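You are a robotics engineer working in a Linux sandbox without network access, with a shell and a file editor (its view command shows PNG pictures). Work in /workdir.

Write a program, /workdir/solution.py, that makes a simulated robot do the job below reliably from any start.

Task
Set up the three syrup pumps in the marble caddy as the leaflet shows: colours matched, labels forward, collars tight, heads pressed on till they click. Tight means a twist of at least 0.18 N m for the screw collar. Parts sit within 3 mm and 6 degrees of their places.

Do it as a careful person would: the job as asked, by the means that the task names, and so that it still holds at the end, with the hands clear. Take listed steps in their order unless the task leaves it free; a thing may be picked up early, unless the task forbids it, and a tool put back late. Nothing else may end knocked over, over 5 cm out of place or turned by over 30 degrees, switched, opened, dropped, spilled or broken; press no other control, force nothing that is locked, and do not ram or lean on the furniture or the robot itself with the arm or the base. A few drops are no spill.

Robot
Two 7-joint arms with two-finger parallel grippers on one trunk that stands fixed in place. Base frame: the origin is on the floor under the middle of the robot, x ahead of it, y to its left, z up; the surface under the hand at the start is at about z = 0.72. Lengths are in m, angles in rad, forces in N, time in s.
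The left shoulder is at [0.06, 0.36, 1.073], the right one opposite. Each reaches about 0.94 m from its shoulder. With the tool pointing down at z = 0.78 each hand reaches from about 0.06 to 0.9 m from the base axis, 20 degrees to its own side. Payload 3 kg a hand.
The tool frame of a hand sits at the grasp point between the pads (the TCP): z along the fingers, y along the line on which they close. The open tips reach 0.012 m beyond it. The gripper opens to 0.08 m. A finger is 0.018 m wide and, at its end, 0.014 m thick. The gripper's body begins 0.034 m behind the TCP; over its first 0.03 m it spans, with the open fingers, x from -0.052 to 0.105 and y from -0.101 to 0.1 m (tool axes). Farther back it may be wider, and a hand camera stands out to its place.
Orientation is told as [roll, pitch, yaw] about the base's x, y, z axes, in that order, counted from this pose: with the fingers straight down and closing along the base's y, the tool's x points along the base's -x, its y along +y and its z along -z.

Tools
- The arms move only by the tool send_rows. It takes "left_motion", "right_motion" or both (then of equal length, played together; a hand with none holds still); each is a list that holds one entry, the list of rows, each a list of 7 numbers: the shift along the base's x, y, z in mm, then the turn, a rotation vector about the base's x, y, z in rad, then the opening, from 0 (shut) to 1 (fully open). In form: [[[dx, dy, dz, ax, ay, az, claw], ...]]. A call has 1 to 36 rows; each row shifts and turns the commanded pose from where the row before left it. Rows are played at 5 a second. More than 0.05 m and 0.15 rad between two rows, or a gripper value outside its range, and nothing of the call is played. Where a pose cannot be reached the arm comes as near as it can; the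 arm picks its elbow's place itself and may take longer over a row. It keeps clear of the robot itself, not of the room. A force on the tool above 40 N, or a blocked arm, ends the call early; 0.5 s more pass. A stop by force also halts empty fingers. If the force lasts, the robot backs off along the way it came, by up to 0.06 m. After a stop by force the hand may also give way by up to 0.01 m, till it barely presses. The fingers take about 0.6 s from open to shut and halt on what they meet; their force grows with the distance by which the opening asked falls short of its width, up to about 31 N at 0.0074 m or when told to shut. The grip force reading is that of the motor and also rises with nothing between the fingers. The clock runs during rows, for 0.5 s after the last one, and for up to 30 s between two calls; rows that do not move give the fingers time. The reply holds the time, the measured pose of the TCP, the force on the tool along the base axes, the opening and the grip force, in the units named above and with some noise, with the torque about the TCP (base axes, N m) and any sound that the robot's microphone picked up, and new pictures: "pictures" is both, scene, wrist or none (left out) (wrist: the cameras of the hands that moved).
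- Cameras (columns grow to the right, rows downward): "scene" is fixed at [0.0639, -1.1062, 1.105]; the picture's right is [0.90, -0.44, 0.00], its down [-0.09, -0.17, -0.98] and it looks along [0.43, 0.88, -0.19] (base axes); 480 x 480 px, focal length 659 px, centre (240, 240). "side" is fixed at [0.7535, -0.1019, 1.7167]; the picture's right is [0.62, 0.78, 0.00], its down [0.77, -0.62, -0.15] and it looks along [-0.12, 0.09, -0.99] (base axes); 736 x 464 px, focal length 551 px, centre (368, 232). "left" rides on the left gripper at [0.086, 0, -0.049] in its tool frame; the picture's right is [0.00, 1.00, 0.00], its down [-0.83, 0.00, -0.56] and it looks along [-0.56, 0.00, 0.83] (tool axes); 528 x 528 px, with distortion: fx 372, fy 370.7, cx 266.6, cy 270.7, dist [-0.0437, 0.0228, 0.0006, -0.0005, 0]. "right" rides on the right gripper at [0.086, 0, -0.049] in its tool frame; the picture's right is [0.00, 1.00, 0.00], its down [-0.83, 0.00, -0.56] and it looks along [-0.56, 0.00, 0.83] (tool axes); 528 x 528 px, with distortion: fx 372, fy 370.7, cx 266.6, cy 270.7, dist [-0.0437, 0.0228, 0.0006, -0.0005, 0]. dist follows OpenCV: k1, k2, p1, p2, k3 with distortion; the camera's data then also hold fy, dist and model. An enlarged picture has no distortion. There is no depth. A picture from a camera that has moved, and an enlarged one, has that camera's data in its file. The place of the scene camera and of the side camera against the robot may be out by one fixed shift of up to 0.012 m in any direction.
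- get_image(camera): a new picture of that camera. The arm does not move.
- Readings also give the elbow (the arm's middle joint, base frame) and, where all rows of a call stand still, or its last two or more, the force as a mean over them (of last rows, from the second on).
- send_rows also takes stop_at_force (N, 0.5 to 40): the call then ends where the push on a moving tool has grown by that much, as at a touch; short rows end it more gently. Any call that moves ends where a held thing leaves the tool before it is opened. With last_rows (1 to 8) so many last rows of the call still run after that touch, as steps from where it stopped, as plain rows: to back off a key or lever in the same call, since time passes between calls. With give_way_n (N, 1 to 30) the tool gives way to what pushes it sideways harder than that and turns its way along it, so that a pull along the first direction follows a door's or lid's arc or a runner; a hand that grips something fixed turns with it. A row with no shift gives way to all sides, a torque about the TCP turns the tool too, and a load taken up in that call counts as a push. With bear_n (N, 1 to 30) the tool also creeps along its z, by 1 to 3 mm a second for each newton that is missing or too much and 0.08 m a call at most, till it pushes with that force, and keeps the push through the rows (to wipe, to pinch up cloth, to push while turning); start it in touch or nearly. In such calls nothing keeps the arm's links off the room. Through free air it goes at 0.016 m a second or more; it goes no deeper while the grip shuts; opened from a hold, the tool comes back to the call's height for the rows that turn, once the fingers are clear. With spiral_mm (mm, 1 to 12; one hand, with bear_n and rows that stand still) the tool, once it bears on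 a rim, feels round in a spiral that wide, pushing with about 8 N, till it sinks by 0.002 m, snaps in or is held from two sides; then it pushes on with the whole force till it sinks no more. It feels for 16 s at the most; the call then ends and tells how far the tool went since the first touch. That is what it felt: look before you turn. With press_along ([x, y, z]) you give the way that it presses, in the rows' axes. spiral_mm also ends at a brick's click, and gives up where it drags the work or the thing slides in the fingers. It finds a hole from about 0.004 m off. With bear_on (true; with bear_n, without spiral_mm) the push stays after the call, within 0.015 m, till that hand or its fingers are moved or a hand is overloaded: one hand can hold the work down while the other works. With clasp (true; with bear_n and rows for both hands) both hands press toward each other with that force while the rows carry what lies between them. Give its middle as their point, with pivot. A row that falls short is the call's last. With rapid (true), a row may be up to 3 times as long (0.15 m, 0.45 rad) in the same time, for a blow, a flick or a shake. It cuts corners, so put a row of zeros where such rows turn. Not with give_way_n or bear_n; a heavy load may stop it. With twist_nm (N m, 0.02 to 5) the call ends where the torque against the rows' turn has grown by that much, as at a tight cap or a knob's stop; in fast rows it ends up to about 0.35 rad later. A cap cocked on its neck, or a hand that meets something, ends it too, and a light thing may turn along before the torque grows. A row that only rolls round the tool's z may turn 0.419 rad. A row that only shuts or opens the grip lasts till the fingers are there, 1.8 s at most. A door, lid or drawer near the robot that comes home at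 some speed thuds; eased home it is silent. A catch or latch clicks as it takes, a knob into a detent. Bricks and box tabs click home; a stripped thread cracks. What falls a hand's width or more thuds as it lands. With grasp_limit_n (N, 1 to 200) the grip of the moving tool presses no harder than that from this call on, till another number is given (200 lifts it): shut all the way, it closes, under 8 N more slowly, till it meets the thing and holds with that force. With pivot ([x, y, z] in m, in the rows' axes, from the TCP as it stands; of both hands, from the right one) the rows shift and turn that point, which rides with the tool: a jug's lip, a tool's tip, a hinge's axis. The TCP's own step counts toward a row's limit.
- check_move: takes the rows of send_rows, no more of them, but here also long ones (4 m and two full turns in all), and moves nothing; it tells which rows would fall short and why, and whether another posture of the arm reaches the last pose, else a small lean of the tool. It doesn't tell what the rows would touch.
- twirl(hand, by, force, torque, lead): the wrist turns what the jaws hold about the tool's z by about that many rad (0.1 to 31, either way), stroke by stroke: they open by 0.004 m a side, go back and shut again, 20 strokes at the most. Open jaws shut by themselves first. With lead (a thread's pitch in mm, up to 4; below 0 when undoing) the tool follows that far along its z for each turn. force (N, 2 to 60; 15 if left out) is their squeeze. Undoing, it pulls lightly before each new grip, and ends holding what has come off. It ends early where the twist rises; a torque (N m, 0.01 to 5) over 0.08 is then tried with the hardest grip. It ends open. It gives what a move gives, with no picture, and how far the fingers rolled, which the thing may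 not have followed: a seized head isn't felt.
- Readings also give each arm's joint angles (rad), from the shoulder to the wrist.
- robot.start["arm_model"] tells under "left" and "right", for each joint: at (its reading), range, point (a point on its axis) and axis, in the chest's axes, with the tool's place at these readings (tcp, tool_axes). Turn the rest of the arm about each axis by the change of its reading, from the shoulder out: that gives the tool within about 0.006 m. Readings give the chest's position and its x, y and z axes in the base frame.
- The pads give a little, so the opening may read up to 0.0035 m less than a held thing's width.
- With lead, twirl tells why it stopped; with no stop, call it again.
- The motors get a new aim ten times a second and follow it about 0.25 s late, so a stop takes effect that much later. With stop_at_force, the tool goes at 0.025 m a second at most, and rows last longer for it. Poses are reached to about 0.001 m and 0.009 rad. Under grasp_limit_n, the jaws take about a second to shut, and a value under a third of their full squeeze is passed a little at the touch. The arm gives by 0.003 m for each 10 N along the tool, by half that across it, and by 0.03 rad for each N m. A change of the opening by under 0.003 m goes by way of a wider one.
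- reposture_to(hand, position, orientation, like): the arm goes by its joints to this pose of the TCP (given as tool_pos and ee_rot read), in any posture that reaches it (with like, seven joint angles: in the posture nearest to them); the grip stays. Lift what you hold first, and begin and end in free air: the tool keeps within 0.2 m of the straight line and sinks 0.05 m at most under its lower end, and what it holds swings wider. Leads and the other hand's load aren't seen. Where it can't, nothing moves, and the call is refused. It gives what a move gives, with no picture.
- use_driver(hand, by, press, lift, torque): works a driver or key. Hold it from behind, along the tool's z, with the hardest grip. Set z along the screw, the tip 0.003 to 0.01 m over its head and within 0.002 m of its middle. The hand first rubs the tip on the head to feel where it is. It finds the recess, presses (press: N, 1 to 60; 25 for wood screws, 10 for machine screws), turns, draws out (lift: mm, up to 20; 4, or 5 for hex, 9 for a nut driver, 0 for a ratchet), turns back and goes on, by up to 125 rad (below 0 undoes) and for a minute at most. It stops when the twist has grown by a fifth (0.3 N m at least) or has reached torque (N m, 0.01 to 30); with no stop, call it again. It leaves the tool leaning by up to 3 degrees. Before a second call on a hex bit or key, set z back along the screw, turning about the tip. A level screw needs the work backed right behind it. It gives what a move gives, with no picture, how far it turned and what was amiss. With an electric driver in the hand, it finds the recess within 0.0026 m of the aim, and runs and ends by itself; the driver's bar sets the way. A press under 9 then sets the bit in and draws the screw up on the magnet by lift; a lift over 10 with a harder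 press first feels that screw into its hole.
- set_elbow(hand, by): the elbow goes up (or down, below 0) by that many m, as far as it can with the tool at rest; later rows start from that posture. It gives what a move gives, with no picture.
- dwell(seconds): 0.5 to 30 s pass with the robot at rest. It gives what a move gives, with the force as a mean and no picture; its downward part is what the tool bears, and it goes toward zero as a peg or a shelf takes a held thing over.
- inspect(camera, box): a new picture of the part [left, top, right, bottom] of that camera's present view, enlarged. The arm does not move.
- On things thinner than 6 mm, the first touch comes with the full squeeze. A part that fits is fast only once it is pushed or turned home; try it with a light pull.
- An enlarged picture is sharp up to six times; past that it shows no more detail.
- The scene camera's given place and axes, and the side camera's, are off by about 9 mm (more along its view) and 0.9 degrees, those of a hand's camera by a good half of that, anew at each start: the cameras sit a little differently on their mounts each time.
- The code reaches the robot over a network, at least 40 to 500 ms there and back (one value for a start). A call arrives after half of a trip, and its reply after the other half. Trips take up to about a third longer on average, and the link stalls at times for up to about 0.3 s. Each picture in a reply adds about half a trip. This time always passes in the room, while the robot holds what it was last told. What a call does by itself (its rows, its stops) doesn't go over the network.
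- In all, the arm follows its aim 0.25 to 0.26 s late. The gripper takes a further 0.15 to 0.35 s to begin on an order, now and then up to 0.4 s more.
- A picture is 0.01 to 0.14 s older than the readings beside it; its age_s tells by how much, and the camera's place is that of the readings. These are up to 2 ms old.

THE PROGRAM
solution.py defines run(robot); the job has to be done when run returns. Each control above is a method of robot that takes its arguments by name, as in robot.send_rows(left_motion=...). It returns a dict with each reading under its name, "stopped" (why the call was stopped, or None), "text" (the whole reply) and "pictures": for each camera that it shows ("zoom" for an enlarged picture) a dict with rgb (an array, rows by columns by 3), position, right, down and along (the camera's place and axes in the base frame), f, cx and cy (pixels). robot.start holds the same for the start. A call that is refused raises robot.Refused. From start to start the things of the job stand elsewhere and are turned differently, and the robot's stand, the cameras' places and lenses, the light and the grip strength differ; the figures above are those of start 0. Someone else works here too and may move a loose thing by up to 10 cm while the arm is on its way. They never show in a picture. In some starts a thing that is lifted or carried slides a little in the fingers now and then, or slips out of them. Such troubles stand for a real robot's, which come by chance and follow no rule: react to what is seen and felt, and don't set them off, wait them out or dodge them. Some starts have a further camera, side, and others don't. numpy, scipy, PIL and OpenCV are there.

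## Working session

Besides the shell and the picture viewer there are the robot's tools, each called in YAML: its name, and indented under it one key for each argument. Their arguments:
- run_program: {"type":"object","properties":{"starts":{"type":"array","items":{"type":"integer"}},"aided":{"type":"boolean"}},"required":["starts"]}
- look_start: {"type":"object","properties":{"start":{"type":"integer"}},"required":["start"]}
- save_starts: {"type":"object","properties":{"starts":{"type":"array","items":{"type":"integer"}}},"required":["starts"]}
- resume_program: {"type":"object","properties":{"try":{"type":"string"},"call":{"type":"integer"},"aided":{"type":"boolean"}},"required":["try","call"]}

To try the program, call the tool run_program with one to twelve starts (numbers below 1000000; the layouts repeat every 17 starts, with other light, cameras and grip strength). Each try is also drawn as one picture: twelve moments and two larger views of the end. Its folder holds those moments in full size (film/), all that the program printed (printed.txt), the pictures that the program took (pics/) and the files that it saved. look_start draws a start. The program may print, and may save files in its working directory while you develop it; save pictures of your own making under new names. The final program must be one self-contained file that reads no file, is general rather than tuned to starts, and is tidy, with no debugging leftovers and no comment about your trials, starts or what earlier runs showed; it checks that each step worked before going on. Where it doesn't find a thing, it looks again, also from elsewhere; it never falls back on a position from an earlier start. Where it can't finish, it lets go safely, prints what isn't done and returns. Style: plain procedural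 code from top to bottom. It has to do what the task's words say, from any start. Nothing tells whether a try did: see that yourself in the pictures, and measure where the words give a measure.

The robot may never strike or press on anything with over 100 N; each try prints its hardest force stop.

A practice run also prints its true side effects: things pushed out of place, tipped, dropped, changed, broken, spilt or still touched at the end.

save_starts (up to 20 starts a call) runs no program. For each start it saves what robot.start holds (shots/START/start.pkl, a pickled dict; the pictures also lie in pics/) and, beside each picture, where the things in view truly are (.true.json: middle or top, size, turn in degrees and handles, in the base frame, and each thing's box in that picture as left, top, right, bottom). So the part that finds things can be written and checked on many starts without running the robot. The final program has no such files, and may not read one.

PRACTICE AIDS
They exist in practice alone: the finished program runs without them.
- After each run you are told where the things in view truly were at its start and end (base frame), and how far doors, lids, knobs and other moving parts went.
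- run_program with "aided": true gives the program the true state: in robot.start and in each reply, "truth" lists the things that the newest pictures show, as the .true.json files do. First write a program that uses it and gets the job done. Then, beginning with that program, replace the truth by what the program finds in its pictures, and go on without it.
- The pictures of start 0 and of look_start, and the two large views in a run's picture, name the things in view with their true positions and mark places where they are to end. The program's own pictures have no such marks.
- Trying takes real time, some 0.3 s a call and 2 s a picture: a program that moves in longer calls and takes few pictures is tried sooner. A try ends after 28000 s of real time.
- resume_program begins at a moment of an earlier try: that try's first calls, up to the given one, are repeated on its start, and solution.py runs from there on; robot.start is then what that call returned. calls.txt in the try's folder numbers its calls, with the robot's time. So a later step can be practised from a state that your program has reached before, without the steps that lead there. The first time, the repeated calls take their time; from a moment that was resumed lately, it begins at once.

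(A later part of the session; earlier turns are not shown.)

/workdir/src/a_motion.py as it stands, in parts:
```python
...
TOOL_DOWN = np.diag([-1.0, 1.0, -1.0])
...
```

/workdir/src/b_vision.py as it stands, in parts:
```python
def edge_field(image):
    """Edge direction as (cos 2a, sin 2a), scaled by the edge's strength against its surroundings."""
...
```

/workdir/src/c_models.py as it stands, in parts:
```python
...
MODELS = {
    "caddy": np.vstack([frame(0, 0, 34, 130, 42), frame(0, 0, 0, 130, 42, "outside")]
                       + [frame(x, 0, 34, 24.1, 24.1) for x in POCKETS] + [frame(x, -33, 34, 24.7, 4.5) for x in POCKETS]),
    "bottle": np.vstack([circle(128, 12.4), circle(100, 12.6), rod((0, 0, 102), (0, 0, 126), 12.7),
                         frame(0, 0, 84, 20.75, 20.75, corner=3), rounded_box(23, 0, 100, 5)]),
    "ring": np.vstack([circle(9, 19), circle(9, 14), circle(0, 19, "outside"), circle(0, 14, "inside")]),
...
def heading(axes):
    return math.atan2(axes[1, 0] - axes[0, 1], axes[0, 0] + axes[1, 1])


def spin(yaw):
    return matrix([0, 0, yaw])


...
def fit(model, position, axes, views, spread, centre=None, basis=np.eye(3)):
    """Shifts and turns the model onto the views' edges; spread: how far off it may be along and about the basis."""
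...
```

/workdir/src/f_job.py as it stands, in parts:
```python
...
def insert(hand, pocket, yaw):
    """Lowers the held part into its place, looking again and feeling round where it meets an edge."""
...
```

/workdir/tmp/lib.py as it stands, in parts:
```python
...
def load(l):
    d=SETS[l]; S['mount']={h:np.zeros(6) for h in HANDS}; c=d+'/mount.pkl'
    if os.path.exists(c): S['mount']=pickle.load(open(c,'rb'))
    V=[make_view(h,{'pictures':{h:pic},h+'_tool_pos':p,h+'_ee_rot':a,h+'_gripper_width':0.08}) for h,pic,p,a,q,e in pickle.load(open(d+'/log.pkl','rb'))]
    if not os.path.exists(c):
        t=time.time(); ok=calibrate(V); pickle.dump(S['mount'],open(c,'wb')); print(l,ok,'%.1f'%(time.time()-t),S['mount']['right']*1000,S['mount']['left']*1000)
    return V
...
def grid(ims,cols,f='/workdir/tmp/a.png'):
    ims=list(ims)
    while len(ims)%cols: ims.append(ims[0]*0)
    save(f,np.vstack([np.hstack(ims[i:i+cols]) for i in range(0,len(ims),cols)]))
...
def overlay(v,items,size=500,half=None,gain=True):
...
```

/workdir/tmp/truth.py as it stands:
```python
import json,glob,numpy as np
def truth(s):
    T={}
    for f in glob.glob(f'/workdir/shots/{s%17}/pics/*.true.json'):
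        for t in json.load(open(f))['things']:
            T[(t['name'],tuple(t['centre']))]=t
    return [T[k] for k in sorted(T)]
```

```bash
cd /workdir && ls runs | tail -5; ls runs/018_start0; grep -v "travel\|confirm" runs/018_start0/out.txt | cut -c1-170 | head -150
```

```text
014_start33
015_start0
016_start2
017_start0
018_start0
calls.txt
film
film.png
kept.pkl
out.txt
pics
printed.txt
solution.py
 146   47   find caddy [1.385 0.957 0.937]
 146   47   shades [-1.247  0.946  0.985  0.683  0.792 -0.001]
 146   47   find bottle [1.304 1.196 1.174 0.396 0.343 0.334 0.306 0.291 0.272 0.262]
 146   47   find pump [1.114 1.099 1.06  0.522 0.441 0.298 0.262]
 146   47   find collar [1.448 1.388 1.34  0.831 0.72  0.705 0.529 0.499]
 146   47   find ring [1.283 1.221 1.121 0.935 0.601 0.418]
 146   47   find head [1.199 1.156 1.147 0.534 0.439]
 146   47   shades [1.809 0.084 1.638 0.362 0.238 0.94 ]
 146   47   label [ 0.433 -0.097 -0.001 -0.072]
 146   47   label [ 1.006  0.1   -0.005 -0.006]
 146   47   label [-0.006  0.694  0.172 -0.003]
 146   47   shades [-0.041  0.156 -0.123  0.697 -0.697  1.582]
 146   47 stock table 0.7202 [0, 1, 2] 
   a caddy [655.059 -54.873 720.232] -90 
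   the vanilla bottle [503.955 113.063 720.232] 60 
   the caramel bottle [753.707  22.133 720.232] 0 
   the chocolate bottle [669.686 137.832 720.232] 91 
   a pump [579.629 202.644 728.232] 0 
   a pump [644.78  202.814 728.232] 0 
   a pump [709.468 202.958 728.232] 0 
   a collar [ 696.92  -317.756  720.232] 0 
   a collar [522.963   2.056 720.232] 0 
   a collar [ 561.961 -241.013  720.232] 0 
   the vanilla ring [ 774.687 -146.493  720.232] 0 
   the caramel ring [540.344 -68.056 720.232] 0 
   the chocolate ring [ 467.822 -108.052  720.232] 0 
   a head [ 447.728 -274.524  720.232] 96 
   a head [ 588.319 -318.534  720.232] 15 
   a head [ 670.166 -218.23   720.232] 18
 146   47 transfer the vanilla bottle [0.504 0.113 0.72 ] {'cost': 0.09, 'hand': 'right', 'pitch': 0.0, 'grip': 'bottle', 'pick_yaw': 3.49, 'place_yaw': None, 'pocket': 2
 217   58   down False [-0.029 -0.343 -0.132]
 219   59   shut 0.0247 31.1
 230   62   hold 0.80 0.86 [ 2.355  0.445  0.001 -0.123  0.048] [ 4.126  0.208 -0.235 -0.868  1.041] 0.0247 #2
 233   63   hold 0.79 0.82 [-0.034 -0.325 -0.     0.001  0.249] [ 2.119 -0.601 -0.732 -0.855  1.015] 0.0247 #4
 249   75   insert (0, 0) True left -0.2 [-0.331  0.124] [0.3, 1.2, -3.0] [-0.02, -0.03, -0.01]
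 254   77   placed [-0.332  0.192] 1.9 True
 254   77 transfer the caramel bottle [0.754 0.022 0.72 ] {'cost': 0.55, 'hand': 'left', 'pitch': -0.1, 'grip': 'bottle', 'pick_yaw': 5.85, 'place_yaw': None, 'pocket': 1
 291   86   down False [ 1.159  0.381 -0.332]
 294   88   shut 0.025 31.1
 303   91   hold 0.90 0.92 [ 0.187  0.26  -0.005  0.313  0.443] [ 0.033  0.209 -0.338  0.651  0.463] 0.025 #9
 306   92   hold 0.93 0.96 [-0.369 -0.132  0.002 -0.092 -0.416] [-0.243 -0.239 -0.455  0.13  -0.44 ] 0.025 #11
 312   96   insert (0, 0) True left 20.9 [ 0.235 -0.338] [-0.2, 0.0, -3.3] [0.02, -0.02, -0.01]
 313   97   hold 0.99 0.99 [-0.1    0.373  0.     0.153 -0.278] [-0.146  0.392 -0.287  0.415 -0.131] 0.025 #13
 328  108   insert (0, 0) True left 0.0 [0.337 0.202] [0.8, -0.3, -2.3] [-0.04, -0.16, -0.05]
 333  110   placed [-0.228 -0.184] 0.2 True
 333  110 transfer the chocolate bottle [0.67  0.138 0.72 ] {'cost': 1.37, 'hand': 'left', 'pitch': 0.0, 'grip': 'bottle', 'pick_yaw': 1.4, 'place_yaw': None, 'pocket': 0
 357  119   down False [-0.321  0.12  -1.132]
 359  120   shut 0.0242 31.4
 376  125   hold 0.84 0.87 [ 0.556 -0.297  0.001  0.229  0.278] [ 1.604 -0.089 -0.886  0.292 -0.099] 0.0241 #18
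 379  126   hold 0.80 0.90 [-0.234  0.228 -0.001  0.056  0.204] [-0.233  0.387 -1.013  0.707 -0.152] 0.0241 #20
 396  139   insert (0, 0) True left 0.2 [ 0.332 -0.676] [0.1, -0.2, -2.0] [0.02, -0.04, -0.02]
 401  141   placed [ 0.066 -0.628] 0.1 True
 401  141 transfer the chocolate ring [ 0.468 -0.108  0.72 ] {'cost': 0.0, 'hand': 'right', 'pitch': 0.0, 'grip': 'ring', 'pick_yaw': 1.31, 'place_yaw': 1.4, 'pocket': 0}
 439  148   down True [ 0.318 -0.914 -0.832]
 445  152   shut 0.0376 31.2
 453  155   hold 0.98 1.04 [0.139 0.021 0.001 0.185 0.   ] [ 1.646 -0.225 -1.006  0.054  0.   ] 0.0376 #25
 456  156   hold 1.00 1.10 [ 0.487  0.079 -0.     0.228  0.   ] [ 0.785  0.025 -0.351  0.484 -0.   ] 0.0376 #27
 473  169   insert (0, 0) True left -0.2 [ 0.187 -0.063] [-0.9, 0.2, 0.3] [0.05, 0.01, -0.01]
 478  171   placed [-0.167 -0.06 ] 95.0 True
 478  171 transfer the caramel ring [ 0.54  -0.068  0.72 ] {'cost': 0.52, 'hand': 'left', 'pitch': 0.0, 'grip': 'ring', 'pick_yaw': 5.59, 'place_yaw': 4.89, 'pocket': 1}
 519  179   down True [-0.533 -0.719 -1.332]
 524  182   shut 0.0369 31.4
 531  185   hold 1.10 1.19 [ 0.464 -0.39  -0.001  0.114 -0.   ] [ 1.691 -0.29  -0.937  0.048 -0.   ] 0.0369 #32
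 534  186   hold 1.14 1.26 [-0.683 -0.145 -0.004  0.252 -0.   ] [ 1.917  0.069 -1.797 -0.532  0.   ] 0.0369 #34
 550  198   insert (0, 0) True left 0.4 [ 0.386 -0.057] [-1.3, 1.2, -0.2] [0.03, -0.01, 0.03]
 555  200   placed [ 0.949 -0.814] 49.7 True
 555  200 transfer the vanilla ring [ 0.775 -0.146  0.72 ] {'cost': 0.72, 'hand': 'right', 'pitch': 0.0, 'grip': 'ring', 'pick_yaw': 0.61, 'place_yaw': 1.13, 'pocket': 2}
 594  208   down True [-0.218 -0.54  -1.432]
 596  209   shut 0.0366 30.9
 603  212   hold 1.14 1.21 [ 0.667  0.025 -0.004  0.273  0.   ] [ 0.939  0.051 -0.303  0.758  0.   ] 0.0366 #39
 606  213   hold 1.14 1.20 [-0.026  0.232 -0.006  0.215 -0.   ] [ 0.466  0.241 -0.414  0.445 -0.   ] 0.0366 #41
 625  227   insert (0, 0) True left 0.1 [ 0.713 -0.217] [0.1, 0.7, -0.3] [-0.01, 0.0, 0.02]
 630  229   placed [ 0.334 -0.466] 120.1 True
 630  229 transfer a pump [0.709 0.203 0.728] {'cost': 1.3, 'hand': 'left', 'pitch': -0.1, 'grip': 'pump', 'pick_yaw': 5.59, 'place_yaw': 5.41, 'pocket': 2}
 668  239   down False [ 0.46  -0.205  0.368]
 669  240   shut 0.0124 30.9
 681  243   hold 0.81 0.78 [ 0.581 -0.445  0.    -0.034 -0.   ] [-8.17  -0.331  5.248  1.959 -0.   ] 0.0124 #46
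 684  244   hold 0.82 0.84 [-0.269  0.379  0.001  0.19   0.   ] [-2.897  0.586  0.599  1.011 -0.   ] 0.0124 #48
 717  267   insert (0, 0) True left 0.1 [ 0.291 -0.229] [-0.7, 0.1, -0.6] [0.0, 0.0, -0.01]
 723  269   placed [-0.486  0.065] 79.9 True
 723  269 transfer a pump [0.645 0.203 0.728] {'cost': 0.51, 'hand': 'left', 'pitch': 0.0, 'grip': 'pump', 'pick_yaw': 5.59, 'place_yaw': 4.89, 'pocket': 1}
 743  278   down False [-0.476 -0.824 -1.332]
 747  280   shut 0.0128 30.7
 758  283   hold 0.72 0.83 [ 1.145  0.009 -0.    -0.065 -0.   ] [ 0.361  0.091  2.196 -0.836 -0.   ] 0.0127 #53
 761  284   hold 0.70 0.75 [ 0.087 -0.01  -0.     0.021 -0.   ] [-2.876  0.095  1.252  0.746 -0.   ] 0.0127 #55
 792  306   insert (0, 0) True left 0.3 [-0.737 -0.234] [-0.6, -0.7, 0.6] [0.01, 0.0, 0.01]
 798  308   placed [-0.903 -0.161] 50.1 True
 798  308 transfer a pump [0.58  0.203 0.728] {'cost': 0.51, 'hand': 'left', 'pitch': 0.0, 'grip': 'pump', 'pick_yaw': 5.67, 'place_yaw': 4.97, 'pocket': 0}
 815  316   down False [-0.343  0.484 -0.132]
 817  317   shut 0.0132 31.3
 828  320   hold 0.64 0.76 [ 0.755 -0.307 -0.     0.003  0.   ] [-2.471 -0.21   0.358  1.447  0.   ] 0.0132 #60
 831  321   hold 0.66 0.62 [ 0.151 -0.049 -0.     0.001 -0.   ] [-3.882  0.031  0.892  2.515  0.   ] 0.0132 #62
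 861  342   insert (0, 0) True left 0.4 [-0.116 -0.702] [0.0, 0.6, 1.8] [0.02, -0.01, 0.01]
 866  344   placed [ 0.629 -1.078] 50.1 True
 866  344 transfer a collar [ 0.562 -0.241  0.72 ] {'cost': 0.0, 'hand': 'right', 'pitch': 0.0, 'grip': 'collar', 'pick_yaw': 1.05, 'place_yaw': 1.13, 'pocket': 2}
 906  352   down False [-0.16   0.437 -0.332]
 908  353   shut 0.0339 30.9
 915  356   hold 0.98 1.26 [-0.098  0.062  0.     0.048  0.   ] [ 3.232 -0.123 -1.475 -1.395 -0.   ] 0.0339 #67
 918  357   hold 1.17 1.18 [-0.143  0.316  0.001 -0.023  0.   ] [-0.182  0.28   0.036 -0.162 -0.   ] 0.0339 #69
 939  373   insert (0, 0) True left 9.4 [ 0.082 -0.115] [-0.6, 0.1, 0.9] [-0.02, 0.02, 0.01]
 956  374   spiral None
 956  374   insert (0, 0) True left 6.2 [-1.177  0.919] [1.1, 1.0, 7.8] [0.08, -0.14, -0.02]
 974  375   spiral None
 974  375   insert (0, 0) True left 5.7 [-0.371 -0.373] [1.9, 2.7, 8.9] [0.13, -0.07, 0.03]
 991  376   spiral None
 992  377   hold 0.66 0.92 [ 0.141 -0.207  0.    -0.002  0.   ] [ 0.612 -0.354  0.105 -2.805  0.   ] 0.0339 #71
 992  377 TROUBLE the vanilla pump isn't where it was
1006  381   hold 1.27 1.24 [ 0.326  0.434 -0.     0.013  0.   ] [0.024 0.444 0.275 0.015 0.   ] 0.0339 #73
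1011  384   set down [-0.427 -0.065 -1.164]
1159  431   find caddy [0.906 0.63  0.602]
1159  431   stack the chocolate pump 0.94
1159  431   stack the caramel pump 0.95
1159  431   stack the vanilla pump 0.89
1159  431   find collar [1.448 1.439 1.337 0.536 0.526 0.502 0.472 0.421 0.355 0.333]
1159  431   find head [1.194 1.188 1.149 0.544 0.462 0.398]
1159  431   shades []
1159  431   shades []
1159  431 stock table 0.7202 [0, 1, 2] 
   a caddy [655.453 -54.55  720.232] -90 
   the vanilla bottle [ 654.026 -141.532  730.232] -89 
   the caramel bottle [654.13  -55.069 730.232] -89 
   the chocolate bottle [654.368  29.132 730.232] -90 
   the chocolate pump [654.997  28.054 746.232] -40 
   the caramel pump [653.227 -55.23  746.232] -40 
   the vanilla pump [ 654.124 -141.725  746.232] -10 
   the vanilla ring [ 654.923 -140.124  830.232] 30 
   the caramel ring [655.407 -56.104 830.232] -40 
   the chocolate ring [654.714  30.054 830.232] 5 
   a collar [522.979   2.008 720.232] 0 
   a collar [ 697.032 -317.75   720.232] 0 
   a collar [ 560.432 -243.893  720.232] 0 
   a head [ 670.223 -218.178  720.232] 17 
   a head [ 447.452 -274.528  720.232] 95 
   a head [ 588.178 -318.971  720.232] 14
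1159  431 transfer a collar [ 0.56  -0.244  0.72 ] {'cost': 0.0, 'hand': 'right', 'pitch': 0.0, 'grip': 'collar', 'pick_yaw': 1.05, 'place_yaw': 1.13, 'pocket': 2}
1226  440   down False [-0.72  -0.072  0.268]
1228  441   shut 0.0339 30.8
1236  444   hold 0.97 1.25 [-0.254  0.151 -0.001  0.153 -0.   ] [ 3.479  0.037 -1.691 -1.443 -0.   ] 0.0339 #77
1238  445   hold 1.16 1.18 [ 0.538  0.1    0.006 -0.098  0.   ] [ 0.148  0.082  0.229 -0.073  0.   ] 0.0339 #79
1258  460   insert (0, 0) True left 9.9 [-0.208 -0.295] [0.2, -1.0, -0.4] [0.01, 0.0, 0.03]
1275  461   spiral None
1275  461   insert (0, 0) True left 9.9 [ 2.834 -1.36 ] [-0.8, 0.5, 7.0] [0.06, -0.02, 0.06]
1292  462   spiral None
1292  462   insert (0, 0) True left 10.2 [ 3.479 -3.728] [1.4, 2.5, 8.8] [0.1, -0.04, 0.01]
1310  463   spiral None
1312  464   hold 0.86 0.91 [ 0.028 -0.103  0.026 -0.386 -0.   ] [-0.026 -0.075  0.293 -0.925 -0.   ] 0.0339 #81
1312  464 TROUBLE the vanilla pump isn't where it was
1326  468   hold 1.28 1.26 [-0.086  0.03   0.007 -0.101 -0.   ] [-0.257 -0.013  0.17  -0.148  0.   ] 0.0339 #83
1330  471   set down [ 0.568  0.099 -1.465]
1479  518   find caddy [0.911 0.625 0.603]
```

```bash
cd /workdir && head -30 runs/018_start0/calls.txt | cut -c1-200; cat tmp/lib.py; ls tmp; ls shots | head -50
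```

```text
1 2.0 s send_rows
2 6.1 s send_rows
3 7.6 s send_rows
4 10.4 s send_rows
5 12.6 s send_rows
6 15.9 s send_rows
7 18.0 s send_rows
8 21.1 s send_rows
9 23.2 s send_rows
10 27.3 s send_rows
11 29.4 s send_rows
12 34.2 s send_rows
13 36.3 s send_rows
14 42.0 s send_rows
15 44.2 s send_rows
16 48.9 s send_rows
17 50.9 s send_rows
18 54.4 s send_rows
19 56.6 s send_rows
20 62.2 s send_rows
21 64.3 s send_rows
22 67.6 s send_rows
23 69.7 s send_rows
24 71.5 s send_rows
25 79.5 s send_rows
26 80.7 s send_rows
27 84.3 s send_rows
28 87.4 s send_rows
29 89.5 s send_rows
30 93.4 s send_rows
import sys,glob,pickle,time,os
for f in sorted(glob.glob('/workdir/src/[a-z]_*.py')): exec(compile(open(f).read(),f,'exec'))
from truth import truth
def note(*a,keep=None): print(*a)
np.set_printoptions(precision=2,suppress=True,linewidth=220)
SETS={int(d.split('start')[1])%17:d for d in glob.glob('/workdir/runs/01[234]_start*')}
def load(l):
    d=SETS[l]; S['mount']={h:np.zeros(6) for h in HANDS}; c=d+'/mount.pkl'
    if os.path.exists(c): S['mount']=pickle.load(open(c,'rb'))
    V=[make_view(h,{'pictures':{h:pic},h+'_tool_pos':p,h+'_ee_rot':a,h+'_gripper_width':0.08}) for h,pic,p,a,q,e in pickle.load(open(d+'/log.pkl','rb'))]
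    if not os.path.exists(c):
        t=time.time(); ok=calibrate(V); pickle.dump(S['mount'],open(c,'wb')); print(l,ok,'%.1f'%(time.time()-t),S['mount']['right']*1000,S['mount']['left']*1000)
    return V
def save(f,im): cv2.imwrite(f,np.ascontiguousarray(im[...,::-1]))
def grid(ims,cols,f='/workdir/tmp/a.png'):
    ims=list(ims)
    while len(ims)%cols: ims.append(ims[0]*0)
    save(f,np.vstack([np.hstack(ims[i:i+cols]) for i in range(0,len(ims),cols)]))
def true_things(l):
    T=[]
    for t in truth(l):
        n=t['name']; k=[w for w in ('caddy','bottle','ring','collar','head','pump') if w in n][0]
        p=np.array(t['centre'],float); p[2]-=t['size'][2]/2; y=np.radians(t['yaw'])
        if k=='head': p[:2]-=0.0125*np.array([np.sin(y),-np.cos(y)])
        c=[i for i,w in enumerate((('choc','brown'),('caramel','orange'),('vanilla','yellow'))) if any(q in n for q in w)]
        T.append(dict(kind=k,p=p,yaw=y,colour=c[0] if c else None))
    return T
X0=np.array([-1.79,-1.11,1.77,2.25,-1.84,-5.47,1.45,1.97,10.57,2.16,-6.48,-9.24])/1000
def old(run,i,w=0.08):
    tag,h,pic,(p,R)=pickle.load(open('/workdir/runs/%s_start0/log.pkl'%run,'rb'))[i]
    S['mount']={'left':X0[:6],'right':X0[6:]}
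    return make_view(h,{'pictures':{h:pic},h+'_tool_pos':p,h+'_ee_rot':Rotation.from_matrix(R).as_euler('xyz'),h+'_gripper_width':w})
def overlay(v,items,size=500,half=None,gain=True):
    px=[edge_pixels(m,p,R,v)[1] for m,p,R in items]; a=np.vstack(px)
    if not len(a): return np.zeros((size,size,3),np.uint8)
    c=(a.min(0)+a.max(0))/2; h=half or (a.max(0)-a.min(0)).max()/2*1.25+4; k=size/2/h
    im=cv2.warpAffine(v['rgb'],np.array([[k,0,size/2-k*c[0]],[0,k,size/2-k*c[1]]]),(size,size),flags=cv2.INTER_CUBIC)
    if gain: im=np.clip(255*(im/np.percentile(im,99.5))**0.7,0,255).astype(np.uint8)
    for q,col in zip(px,[(0,255,0),(255,0,255),(0,255,255),(255,0,0)]*4):
        for u in (q-c)*k+size/2: cv2.circle(im,(int(u[0]*16),int(u[1]*16)),16,col,-1,cv2.LINE_AA,4)
    return im
a.png
b.png
base.py
cal.py
cal2.py
cal3.py
g1.py
g2.py
geo.py
lib.py
m.py
m_left_0.png
m_left_1.png
m_right_0.png
m_right_1.png
m_scene_0.png
m_scene_1.png
m_side_0.png
m_side_1.png
mont.py
o1.txt
o2.txt
r.py
rep.py
show.py
survey0.py
survey1.py
t1.py
t10.py
t11.py
t12.py
t13.py
t14.py
t15.py
t16.py
t17.py
t18.py
t2.py
t3.py
t4.py
t5.py
t6.py
t7.py
t8.py
t9.py
truth.py
0
1
10
11
12
13
14
15
16
2
3
4
5
6
7
8
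9
```

```bash
cd /workdir && grep -v "travel\|confirm" runs/018_start0/out.txt | cut -c1-170 | sed -n '168,290p'
```

```text
   the chocolate ring [654.714  30.054 830.232] 5 
   a collar [522.523   2.027 720.232] 0 
   a collar [ 697.006 -317.893  720.232] 0 
   a collar [ 559.898 -246.027  720.232] 0 
   a head [ 670.056 -218.259  720.232] 17 
   a head [ 447.286 -274.352  720.232] 96 
   a head [ 588.355 -318.538  720.232] 15
1479  518 transfer a collar [ 0.56  -0.246  0.72 ] {'cost': 0.0, 'hand': 'right', 'pitch': 0.0, 'grip': 'collar', 'pick_yaw': 1.13, 'place_yaw': 1.13, 'pocket': 2}
1548  528   down False [ 0.518  0.894 -0.132]
1551  530   shut 0.034 31.5
1559  533   hold 1.00 1.25 [-0.154  0.401 -0.    -0.013 -0.   ] [ 3.083  0.229 -1.462 -1.511  0.   ] 0.034 #87
1562  534   hold 1.18 1.19 [-0.155 -0.215 -0.     0.001 -0.   ] [ 0.19  -0.199 -0.233 -0.078  0.   ] 0.034 #89
1577  546   insert (0, 0) True left 9.1 [1.109 0.388] [0.3, 0.4, -0.5] [0.03, -0.01, -0.01]
1586  547     reply: stopped in row 3 (right hand): it sank and bears again, or is held from two sides; the commanded pose is now the measured one None
1586  547   spiral stopped in row 3 (right hand): it sank and bears again, or is held from two sides; the commanded pose is now the measured one
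1586  547   insert (0, 0) True left -1.5 [-0.455  3.116] [1.2, 1.2, 0.4] [-0.02, 0.03, -0.02]
1592  549   placed [0.034 1.88 ] 89.6 False
1592  549  tighten right 0.0 2.6752603405912105 0.4663323129985826
1612  558   shut 0.0338 31.0
1616  559   stroke 2.21 None [ 0.054 -0.166 17.568] [0.7, -0.8, 3.3] [0.02, 0.01, 0.02]
1626  563   shut 0.0343 30.7
1630  564   stroke 4.43 None [-0.173 -0.183 16.525] [-1.5, -3.0, 3.0] [-0.11, -0.04, 0.06]
1639  567   shut 0.0339 31.1
1643  568   stroke 6.63 None [ 0.413 -0.592 15.381] [0.7, -0.9, 2.4] [0.03, -0.03, -0.04]
1653  572   shut 0.0341 30.8
1658  573   stroke 8.84 None [ 0.807 -0.396 16.934] [0.9, 0.0, 5.3] [-0.07, 0.06, 0.05]
1666  576   shut 0.0341 30.9
1671  577   stroke 11.06 None [-0.297 -0.798 16.99 ] [2.9, 2.1, 4.8] [0.05, -0.07, 0.01]
1685  584   shut 0.0345 30.9
1689  585   stroke 12.84 stopped in row 17 (right hand): the torque grew by the amount asked; the commanded pose is now the measured one [ 0.352  0.501 16.549] [0.0, 0.7,
1698  589   shut 0.034 30.8
1699  590   stroke 12.91 stopped in row 4 (right hand): the torque grew by the amount asked; the commanded pose is now the measured one [ 0.076 -0.149 19.7  ] [-0.3, 0.1,
1705  592   tight 0.98 [-0.454  0.764 -1.458] left -1.1
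1705  592 transfer a collar [ 0.697 -0.318  0.72 ] {'cost': 0.06, 'hand': 'right', 'pitch': 0.0, 'grip': 'collar', 'pick_yaw': 5.24, 'place_yaw': 1.05, 'pocket': 1}
1733  600   down False [-0.731 -0.115  0.368]
1736  601   shut 0.034 30.9
1747  604   hold 1.06 1.30 [ 1.069  0.263  0.    -0.081  0.   ] [ 3.954  0.125 -1.213 -1.466  0.   ] 0.034 #96
1750  605   hold 1.19 1.20 [-0.365 -0.288 -0.007  0.106 -0.   ] [ 0.309 -0.333 -0.376 -0.046  0.   ] 0.034 #98
1768  619   insert (0, 0) True left 6.4 [-0.297 -1.057] [-0.2, 0.8, 0.0] [0.02, 0.03, 0.0]
1775  620     reply: stopped in row 3 (right hand): it sank and bears again, or is held from two sides; the commanded pose is now the measured one None
1775  620   spiral stopped in row 3 (right hand): it sank and bears again, or is held from two sides; the commanded pose is now the measured one
1775  620   insert (0, 0) True left -1.6 [1.228 1.374] [-0.3, -0.6, 0.8] [0.02, -0.05, 0.02]
1780  622   placed [-0.047 -1.245] -149.7 False
1780  622  tighten right 0.0 2.5879938779914937 0.553598775598299
1799  630   shut 0.0341 30.8
1803  631   stroke 2.03 None [-0.166 -1.032 17.068] [-0.4, -0.8, 4.0] [-0.01, 0.0, 0.02]
1814  636   shut 0.0342 31.2
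1819  637   stroke 4.06 None [-0.183 -0.016 17.239] [0.7, -0.4, 0.4] [-0.05, -0.08, 0.03]
1827  640   shut 0.0338 31.0
1832  641   stroke 6.10 None [ 0.509 -0.008 16.807] [1.3, -0.7, 2.4] [-0.03, 0.0, -0.03]
1839  644   shut 0.0341 31.3
1844  645   stroke 8.14 None [ 0.054  0.096 16.48 ] [0.7, 1.5, 3.3] [0.08, -0.02, -0.03]
1851  648   shut 0.0341 31.1
1855  649   stroke 10.17 None [ 0.327  0.248 15.853] [1.6, -0.3, 3.0] [-0.14, -0.1, 0.04]
1864  653   shut 0.0342 30.8
1869  654   stroke 12.20 None [-0.536 -0.276 16.225] [0.3, -0.1, 0.3] [0.0, -0.01, 0.02]
1884  661   shut 0.0338 30.9
1886  662   stroke 12.80 stopped in row 7 (right hand): the torque grew by the amount asked; the commanded pose is now the measured one [-0.368  1.262 17.593] [-0.8, -0.4
1893  666   shut 0.0338 30.8
1895  667   stroke 12.88 stopped in row 5 (right hand): the torque grew by the amount asked; the commanded pose is now the measured one [-1.484  0.031 18.378] [0.0, 2.0, 
1901  669   tight 0.91 [ 0.076  1.08  -3.103] left -2.8
1901  669 transfer a collar [0.523 0.002 0.72 ] {'cost': 0.52, 'hand': 'left', 'pitch': 0.0, 'grip': 'collar', 'pick_yaw': 5.5, 'place_yaw': 4.97, 'pocket': 0}
1940  677   down False [-0.055 -0.439  0.168]
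1941  678   shut 0.034 31.4
1949  681   hold 0.92 1.13 [-0.593 -0.201  0.     0.007  0.   ] [ 3.355 -0.054 -1.825 -1.89   0.   ] 0.034 #105
1952  682   hold 1.24 1.22 [ 0.353  0.12   0.001 -0.019  0.   ] [-0.034 -0.008  0.374  0.016 -0.   ] 0.034 #107
1971  697   insert (0, 0) True left 6.1 [ 0.288 -0.16 ] [0.8, 0.7, 1.6] [0.05, 0.03, -0.01]
1976  698     reply: stopped in row 3 (left hand): it sank and bears again, or is held from two sides; the commanded pose is now the measured one None
1976  698   spiral stopped in row 3 (left hand): it sank and bears again, or is held from two sides; the commanded pose is now the measured one
1976  698   insert (0, 0) True left -2.3 [ 0.381 -2.447] [0.2, -0.2, 1.4] [0.03, 0.01, 0.01]
1981  700   placed [-0.611  0.379] 60.1 False
1981  700  tighten left 0.0 -0.5535987755982992 -2.5879938779914937
1996  707   shut 0.0341 31.0
2000  708   stroke 2.05 None [-0.312  0.168 16.668] [2.8, -1.1, 2.3] [-0.01, -0.08, -0.02]
2009  712   shut 0.0342 31.4
2014  713   stroke 4.09 None [ 0.844 -0.416 17.645] [0.5, 2.2, 3.1] [0.12, 0.06, 0.05]
2023  717   shut 0.0338 31.6
2028  718   stroke 6.12 None [ 0.322  0.392 17.72 ] [0.1, 0.6, 3.5] [-0.07, 0.03, 0.05]
2037  722   shut 0.0336 31.2
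2041  723   stroke 8.16 None [-0.939 -0.804 17.292] [0.5, 2.9, -0.1] [0.23, -0.01, -0.02]
2055  730   shut 0.0341 30.9
2059  731   stroke 10.18 None [ 0.33   0.798 16.763] [1.4, 1.4, 2.2] [0.01, 0.1, -0.02]
2070  736   shut 0.0338 30.3
2074  737   stroke 12.22 None [ 0.865  0.799 16.93 ] [0.8, 0.1, 0.8] [-0.01, 0.0, 0.0]
2083  741   shut 0.0342 30.9
2086  742   stroke 12.78 stopped in row 7 (left hand): the torque grew by the amount asked; the commanded pose is now the measured one [ 0.533  0.6   17.705] [0.4, 0.5, -
2092  746   shut 0.0337 31.0
2094  747   stroke 12.86 stopped in row 5 (left hand): the torque grew by the amount asked; the commanded pose is now the measured one [ 0.466  0.1   17.672] [0.1, -0.2, 
2100  749   tight 1.08 [ 0.602 -0.825 -1.342] left -1.0
2100  749 transfer a head [ 0.447 -0.274  0.72 ] {'cost': 0.08, 'hand': 'right', 'pitch': 0.0, 'grip': 'head', 'pick_yaw': 0.0, 'place_yaw': None, 'pocket': 1}
2138  757   down False [ 0.187 -0.729 -0.432]
2140  758   shut 0.0248 31.0
2154  762   hold 0.99 1.01 [-1.152  0.113 -0.001  0.296  0.977] [-1.46   0.046  0.229  0.483  1.752] 0.0248 #114
2157  763   hold 1.01 1.04 [ 0.235 -0.263  0.002  0.15   0.48 ] [-0.08  -0.358  0.294  0.097  0.923] 0.0248 #116
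2172  775   insert (0, 0) True left -0.2 [-0.269  0.106] [0.6, 0.4, 0.4] [0.03, -0.01, -0.02]
2175  776     reply: None snap
2175  776   press 17 snap left -0.1 [-2.8, -1.3, 16.1]
2176  777   eased left -0.0 [-1.0, 0.1, 2.6]
2182  779   placed [0.174 0.467] -1.8 True
2182  779 transfer a head [ 0.588 -0.319  0.72 ] {'cost': 0.12, 'hand': 'right', 'pitch': 0.0, 'grip': 'head', 'pick_yaw': 5.15, 'place_yaw': None, 'pocket': 0}
2211  787   down False [0.426 0.248 0.068]
2213  788   shut 0.0246 30.9
2231  792   hold 1.17 1.14 [ 0.095 -0.09  -0.     0.117 -0.609] [-0.249 -0.01   0.112  0.453 -0.853] 0.0246 #121
2234  793   hold 1.14 1.13 [-0.124  0.329 -0.001  0.141 -0.247] [-0.523  0.337  0.16   0.397 -0.257] 0.0246 #123
2243  800   insert (0, 0) True left -0.7 [0.124 0.098] [-0.3, -0.4, 0.5] [-0.03, 0.01, -0.01]
2245  801     reply: None snap
2245  801   press 17 snap left -0.4 [-2.0, -2.2, 17.2]
2247  802   eased left -0.4 [-1.4, 0.4, 3.4]
2252  804   placed [0.794 0.244] -1.5 True
2252  804 transfer a head [ 0.67  -0.218  0.72 ] {'cost': 2.4, 'hand': 'right', 'pitch': -0.2, 'grip': 'head', 'pick_yaw': 1.66, 'place_yaw': None, 'pocket': 2}
2274  810   down False [ 0.694  0.417 -0.532]
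2277  812   shut 0.0248 31.3
2288  815   hold 0.83 0.89 [-0.096  0.591  0.001 -0.058 -0.445] [ 0.725  0.675 -0.395  0.1   -2.759] 0.0248 #128
2291  816   hold 0.92 0.99 [-0.212 -0.131  0.    -0.047 -0.1  ] [-0.105  0.196  0.623 -2.444 -1.287] 0.0248 #130
2304  826   insert (0, 0) True left -0.1 [ 1.315 -0.609] [-0.9, 1.3, 0.3] [0.01, 0.03, -0.01]
2306  827     reply: None snap
2306  827   press 17 snap left 0.2 [-2.8, 0.8, 17.4]
2308  828   eased left 0.2 [-0.6, 1.5, 2.5]
2313  830   placed [-0.074  0.622] -0.4 True
2321  832 END real 2221 s 15 done
```

```bash
cd /workdir && sed -n '/^ 146   47 transfer/,/^ 478  171 transfer/p' runs/018_start0/out.txt | cut -c1-200; sed -n '47,80p' runs/018_start0/calls.txt | tr '\n' ';'
```

```text
 146   47 transfer the vanilla bottle [0.504 0.113 0.72 ] {'cost': 0.09, 'hand': 'right', 'pitch': 0.0, 'grip': 'bottle', 'pick_yaw': 3.49, 'place_yaw': None, 'pocket': 2}
 187   50   travel left [0.36 0.55 1.12] [0. 0. 0.] z 1.120 miss [-1.4  1.1  0.2] [ 0.003 -0.002  0.002] [-0.623, -0.646, 0.047, 2.55, 0.028, 1.234, -0.593]
 207   53   travel right [0.504 0.113 0.923] [0.    0.    3.491] z 1.119 miss [-1.455 -0.063 -1.232] [0.    0.    0.002] [0.41, 0.511, 0.454, 1.813, -0.281, 0.881, -2.498]
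 207   53   confirm the vanilla bottle 1.03 1.03 [0.504 0.114 0.72 ] shift [0.337 0.756 0.   ] 0.1 #0
 211   54   confirm the vanilla bottle 1.11 1.00 [0.504 0.114 0.72 ] shift [-0.062  0.023  0.   ] -0.4 #1
 217   58   down False [-0.029 -0.343 -0.132]
 219   59   shut 0.0247 31.1
 230   62   travel right [ 0.655 -0.14   0.912] [ 0.    -0.002  0.876] z 0.912 miss [-0.268  0.333 -1.1  ] [-0.005 -0.001  0.007] [0.415, 0.445, -0.065, 1.887, 0.035, 0.805, -0.55]
 230   62   hold 0.80 0.86 [ 2.355  0.445  0.001 -0.123  0.048] [ 4.126  0.208 -0.235 -0.868  1.041] 0.0247 #2
 230   62   confirm a caddy 1.18 1.18 [ 0.655 -0.055  0.72 ] shift [0.051 0.218 0.   ] -0.2 #3
 233   63   hold 0.79 0.82 [-0.034 -0.325 -0.     0.001  0.249] [ 2.119 -0.601 -0.732 -0.855  1.015] 0.0247 #4
 233   63   confirm a caddy 1.21 1.05 [ 0.655 -0.055  0.72 ] shift [ 0.109 -0.312  0.   ] -0.0 #5
 249   75   insert (0, 0) True left -0.2 [-0.331  0.124] [0.3, 1.2, -3.0] [-0.02, -0.03, -0.01]
 254   77   confirm the vanilla bottle 0.88 0.88 [ 0.655 -0.14   0.73 ] shift [-0.001  0.068  0.   ] 1.9 #6
 254   77   placed [-0.332  0.192] 1.9 True
 254   77 transfer the caramel bottle [0.754 0.022 0.72 ] {'cost': 0.55, 'hand': 'left', 'pitch': -0.1, 'grip': 'bottle', 'pick_yaw': 5.85, 'place_yaw': None, 'pocket': 1}
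 264   79   travel right [ 0.36 -0.55  1.12] [0. 0. 0.] z 1.120 miss [0.6 0.6 0.8] [-0.002 -0.002  0.005] [-0.082, -0.702, -0.4, 2.538, -0.267, 1.272, -0.319]
 281   81   travel left [0.754 0.022 0.923] [ 0.    -0.1   -0.436] z 1.120 miss [-1.107 -0.533 -2.432] [-0.002 -0.001  0.002] [0.101, 0.89, 0.531, 1.243, -0.476, 1.026, 0.239]
 281   81   confirm the caramel bottle 1.06 1.06 [0.754 0.022 0.72 ] shift [-0.099 -0.566  0.   ] -2.3 #7
 285   82   confirm the caramel bottle 1.10 0.95 [0.754 0.022 0.72 ] shift [ 0.233 -0.048  0.   ] -0.2 #8
 291   86   down False [ 1.159  0.381 -0.332]
 294   88   shut 0.025 31.1
 303   91   travel left [ 0.655 -0.055  0.913] [ 0.    -0.099 -1.971] z 0.913 miss [-0.568 -0.488  1.001] [-0.005 -0.007 -0.   ] [-0.026, 0.922, 0.86, 1.415, -0.623, 1.089, -1.072]
 303   91   hold 0.90 0.92 [ 0.187  0.26  -0.005  0.313  0.443] [ 0.033  0.209 -0.338  0.651  0.463] 0.025 #9
 303   91   confirm a caddy 1.21 1.21 [ 0.655 -0.055  0.72 ] shift [-0.546 -0.381  0.   ] 0.2 #10
 306   92   hold 0.93 0.96 [-0.369 -0.132  0.002 -0.092 -0.416] [-0.243 -0.239 -0.455  0.13  -0.44 ] 0.025 #11
 306   92   confirm a caddy 1.38 1.18 [ 0.655 -0.055  0.72 ] shift [-0.129  0.029  0.   ] -0.0 #12
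 312   96   insert (0, 0) True left 20.9 [ 0.235 -0.338] [-0.2, 0.0, -3.3] [0.02, -0.02, -0.01]
 313   97   hold 0.99 0.99 [-0.1    0.373  0.     0.153 -0.278] [-0.146  0.392 -0.287  0.415 -0.131] 0.025 #13
 313   97   confirm a caddy 1.31 1.13 [ 0.655 -0.055  0.72 ] shift [0.061 0.091 0.   ] -0.0 #14
 328  108   insert (0, 0) True left 0.0 [0.337 0.202] [0.8, -0.3, -2.3] [-0.04, -0.16, -0.05]
 333  110   confirm the caramel bottle 1.04 1.04 [ 0.654 -0.055  0.73 ] shift [-0.565 -0.386  0.   ] 0.2 #15
 333  110   placed [-0.228 -0.184] 0.2 True
 333  110 transfer the chocolate bottle [0.67  0.138 0.72 ] {'cost': 1.37, 'hand': 'left', 'pitch': 0.0, 'grip': 'bottle', 'pick_yaw': 1.4, 'place_yaw': None, 'pocket': 0}
 346  113   travel left [0.67  0.138 0.923] [0.    0.    1.396] z 0.923 miss [-1.486  0.068  0.468] [-0.004 -0.003 -0.003] [0.133, 0.473, 0.241, 1.82, -0.15, 0.86, 1.838]
 346  113   confirm the chocolate bottle 1.02 1.02 [0.669 0.138 0.72 ] shift [-0.507  0.295  0.   ] 0.9 #16
 350  114   confirm the chocolate bottle 1.11 1.02 [0.669 0.138 0.72 ] shift [-0.058  0.153  0.   ] 0.2 #17
 357  119   down False [-0.321  0.12  -1.132]
 359  120   shut 0.0242 31.4
 376  125   travel left [0.654 0.03  0.911] [ 0.     0.    -1.789] z 0.964 miss [ 0.741  1.257 -1.   ] [ 0.003 -0.    -0.002] [-0.101, 0.723, 0.737, 1.651, -0.562, 0.988, -0.962]
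 376  125   hold 0.84 0.87 [ 0.556 -0.297  0.001  0.229  0.278] [ 1.604 -0.089 -0.886  0.292 -0.099] 0.0241 #18
 376  125   confirm a caddy 1.17 1.17 [ 0.655 -0.055  0.72 ] shift [ 0.017 -0.212  0.   ] -0.0 #19
 379  126   hold 0.80 0.90 [-0.234  0.228 -0.001  0.056  0.204] [-0.233  0.387 -1.013  0.707 -0.152] 0.0241 #20
 379  126   confirm a caddy 1.35 1.12 [ 0.655 -0.056  0.72 ] shift [ 0.076 -0.204  0.   ] -0.0 #21
 396  139   insert (0, 0) True left 0.2 [ 0.332 -0.676] [0.1, -0.2, -2.0] [0.02, -0.04, -0.02]
 401  141   confirm the chocolate bottle 1.06 1.06 [0.655 0.029 0.73 ] shift [-0.266  0.048  0.   ] 0.2 #22
 401  141   placed [ 0.066 -0.628] 0.1 True
 401  141 transfer the chocolate ring [ 0.468 -0.108  0.72 ] {'cost': 0.0, 'hand': 'right', 'pitch': 0.0, 'grip': 'ring', 'pick_yaw': 1.31, 'place_yaw': 1.4, 'pocket': 0}
 412  143   travel left [0.36 0.55 1.12] [0. 0. 0.] z 1.120 miss [-1.4  1.   1. ] [-0.002  0.    -0.002] [-0.904, -0.672, 0.281, 2.541, 0.183, 1.257, -0.74]
 431  145   travel right [ 0.468 -0.108  0.819] [0.    0.    1.309] z 1.121 miss [ 0.678  2.352 -0.532] [-0.002 -0.003 -0.002] [0.578, 0.302, -0.019, 2.457, 0.016, 0.379, -0.761]
 431  145   confirm the chocolate ring 1.15 1.15 [ 0.468 -0.107  0.72 ] shift [-0.285  0.575  0.   ] 0.0 #23
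 436  146   confirm the chocolate ring 1.07 0.89 [ 0.467 -0.107  0.72 ] shift [-0.255  0.192  0.   ] 0.0 #24
 439  148   down True [ 0.318 -0.914 -0.832]
 445  152   shut 0.0376 31.2
 453  155   travel right [0.655 0.029 0.913] [ 0.    -0.005  1.396] z 0.913 miss [-2.096 -1.001  0.5  ] [ 0.002  0.001 -0.005] [0.567, 0.656, 0.016, 1.525, -0.009, 0.958, -0.808]
 453  155   hold 0.98 1.04 [0.139 0.021 0.001 0.185 0.   ] [ 1.646 -0.225 -1.006  0.054  0.   ] 0.0376 #25
 453  155   confirm the chocolate bottle 1.01 1.01 [0.655 0.03  0.73 ] shift [0.221 1.427 0.   ] 0.2 #26
 456  156   hold 1.00 1.10 [ 0.487  0.079 -0.     0.228  0.   ] [ 0.785  0.025 -0.351  0.484 -0.   ] 0.0376 #27
 456  156   confirm the chocolate bottle 1.03 0.87 [0.655 0.03  0.73 ] shift [-0.006 -0.042  0.   ] 0.2 #28
 473  169   insert (0, 0) True left -0.2 [ 0.187 -0.063] [-0.9, 0.2, 0.3] [0.05, 0.01, -0.01]
 478  171   confirm the chocolate ring 0.71 0.71 [0.655 0.03  0.83 ] shift [-0.355  0.003  0.   ] 0.0 #29
 478  171   placed [-0.167 -0.06 ] 95.0 True
 478  171 transfer the caramel ring [ 0.54  -0.068  0.72 ] {'cost': 0.52, 'hand': 'left', 'pitch': 0.0, 'grip': 'ring', 'pick_yaw': 5.59, 'place_yaw': 4.89, 'pocket': 1}
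47 146.5 s send_rows;48 178.1 s send_rows;49 186.2 s send_rows;50 187.3 s send_rows;51 195.5 s send_rows;52 197.7 s send_rows;53 207.0 s send_rows;54 211.1 s send_rows;55 212.9 s send_rows;56 214.3 s send_rows;57 215.8 s send_rows;58 217.1 s send_rows;59 219.0 s send_rows;60 220.9 s send_rows;61 222.5 s send_rows;62 230.2 s send_rows;63 233.4 s send_rows;64 235.4 s send_rows;65 236.9 s send_rows;66 238.0 s send_rows;67 239.1 s send_rows;68 240.2 s send_rows;69 241.3 s send_rows;70 242.5 s send_rows;71 243.8 s send_rows;72 245.0 s send_rows;73 246.3 s send_rows;74 247.5 s send_rows;75 248.9 s send_rows;76 250.6 s send_rows;77 254.3 s send_rows;78 259.1 s send_rows;79 264.4 s send_rows;80 271.4 s send_rows;
```

```bash
cd /workdir && cat > tmp/k.py <<'E'
import sys; sys.path.insert(0,'/workdir/tmp')
from lib import *
def kept(run):
    K=pickle.load(open(glob.glob('/workdir/runs/%s*/kept.pkl'%run)[0],'rb'))
    return K
def full(v):
    v=dict(v); v['log']=cv2.GaussianBlur(np.log(v['rgb'].astype(np.float32)+10),(0,0),0.7); v['field']=edge_field(v['log']); return v
E
cat > tmp/t19.py <<'E'
from k import *
K=kept('018')
ims=[]
for i in (67,105,96):
    kind,p,R,v=K[i]; v=full(v)
    pt,ax=v['tool']
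    yaw=heading(ax@TOOL_DOWN)
    p2,R2,s=fit(MODELS[kind],p,R,[v],[0.003,0.0005,0.005,0,0.12,0],pt,spin(yaw))
    print((p-pt)@spin(yaw)*1000,(p2-pt)@spin(yaw)*1000,s, (v['p']-pt)@spin(yaw)*1000)
    ims.append(overlay(v,[(MODELS[kind],p,R),(MODELS[kind],p2,R2)],size=640))
grid(ims,3)
E
cd tmp && python t19.py
```

```text
[ -0.28   0.1  -17.67] [  3.23  -0.06 -19.27] 1.2697171810611139 [-77.1    1.46  41.37]
[ -0.81  -0.17 -18.07] [  3.41  -0.04 -20.06] 1.1461596430735206 [-86.01  -2.84  46.87]
[  1.21   0.26 -18.37] [  4.01   0.15 -19.55] 1.2986751654033704 [-77.48   1.79  41.11]
```

View /workdir/tmp/a.png

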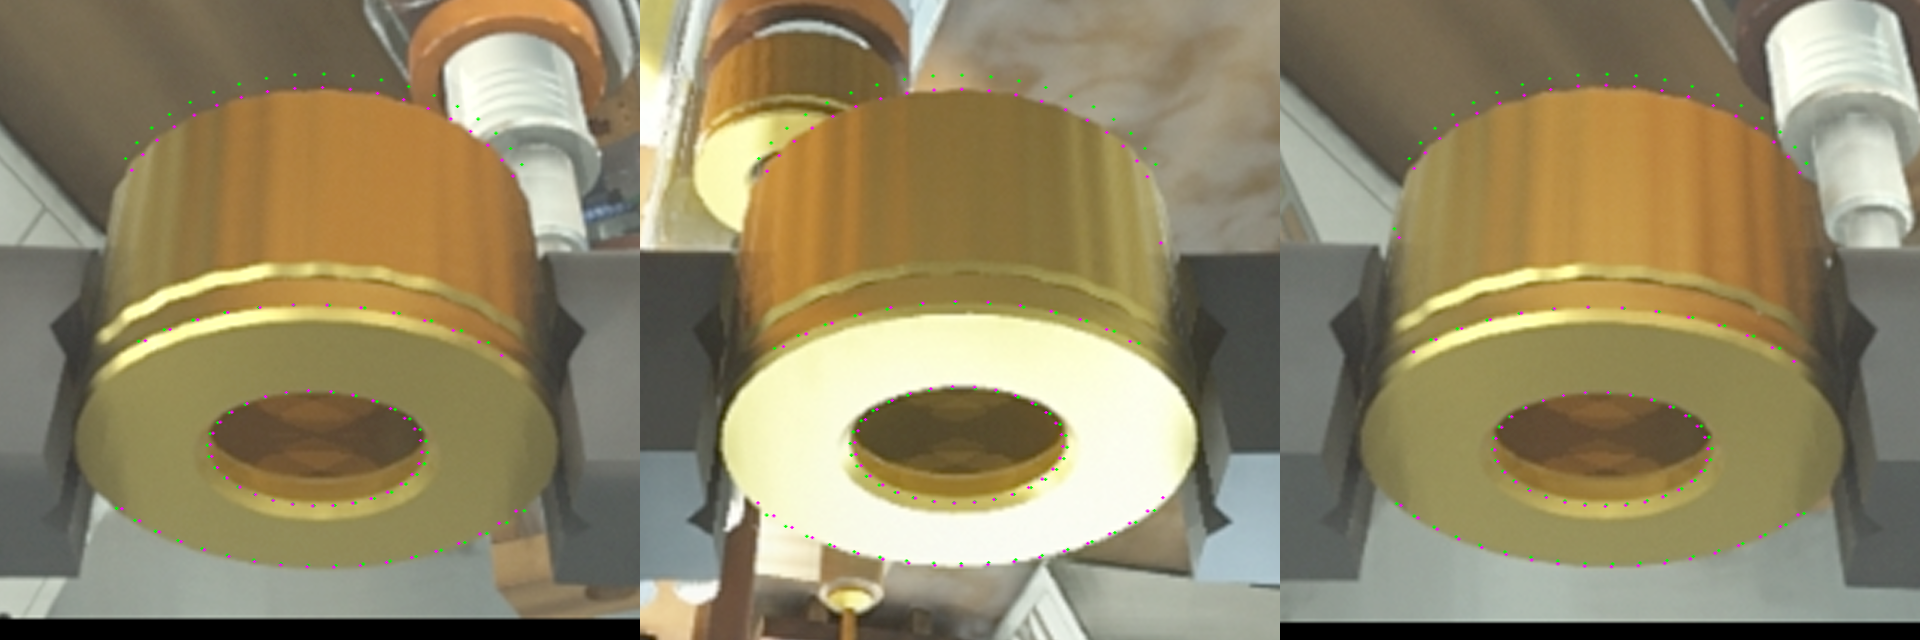

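```bash
cd /workdir && for d in runs/012_* runs/013_* runs/014_*; do echo $d $(stat -c '%y' $d/solution.py | cut -c12-19) $(stat -c '%y' $d/log.pkl | cut -c12-19) $(stat -c '%y' $d/film.png | cut -c12-19) $(ls -t $d/pics | tail -1) $(stat -c '%y' $d/pics/$(ls -t $d/pics | tail -1) | cut -c12-19)  $(stat -c '%y' $d/pics/$(ls -t $d/pics | head -1) | cut -c12-19); done; nproc; ls runs/018_start0/pics | wc -l
```

```text
runs/012_start19 17:59:34 18:01:30 00:00:00 061_left.png 00:00:00 00:00:00
runs/012_start21 17:59:35 18:01:32 00:00:00 061_left.png 00:00:00 00:00:00
runs/013_start17 18:02:35 18:05:11 00:00:00 061_left.png 00:00:00 00:00:00
runs/013_start20 18:03:13 18:05:46 00:00:00 061_left.png 00:00:00 00:00:00
runs/013_start22 18:03:16 18:05:56 00:00:00 061_left.png 00:00:00 00:00:00
runs/013_start23 18:03:21 18:05:57 00:00:00 061_left.png 00:00:00 00:00:00
runs/013_start24 18:03:59 18:06:24 00:00:00 061_left.png 00:00:00 00:00:00
runs/013_start25 18:02:40 18:05:13 00:00:00 061_left.png 00:00:00 00:00:00
runs/013_start26 18:03:23 18:06:03 00:00:00 061_left.png 00:00:00 00:00:00
runs/013_start27 18:03:57 18:06:23 00:00:00 061_left.png 00:00:00 00:00:00
runs/013_start28 18:02:39 18:05:21 00:00:00 061_left.png 00:00:00 00:00:00
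runs/013_start29 18:04:06 18:06:31 00:00:00 061_left.png 00:00:00 00:00:00
runs/013_start30 18:02:38 18:05:17 00:00:00 061_left.png 00:00:00 00:00:00
runs/013_start35 18:03:58 18:06:29 00:00:00 061_left.png 00:00:00 00:00:00
runs/014_start31 18:07:08 18:09:01 00:00:00 061_left.png 00:00:00 00:00:00
runs/014_start32 18:07:05 18:09:01 00:00:00 061_left.png 00:00:00 00:00:00
runs/014_start33 18:07:09 18:09:04 00:00:00 061_left.png 00:00:00 00:00:00
2
444
```

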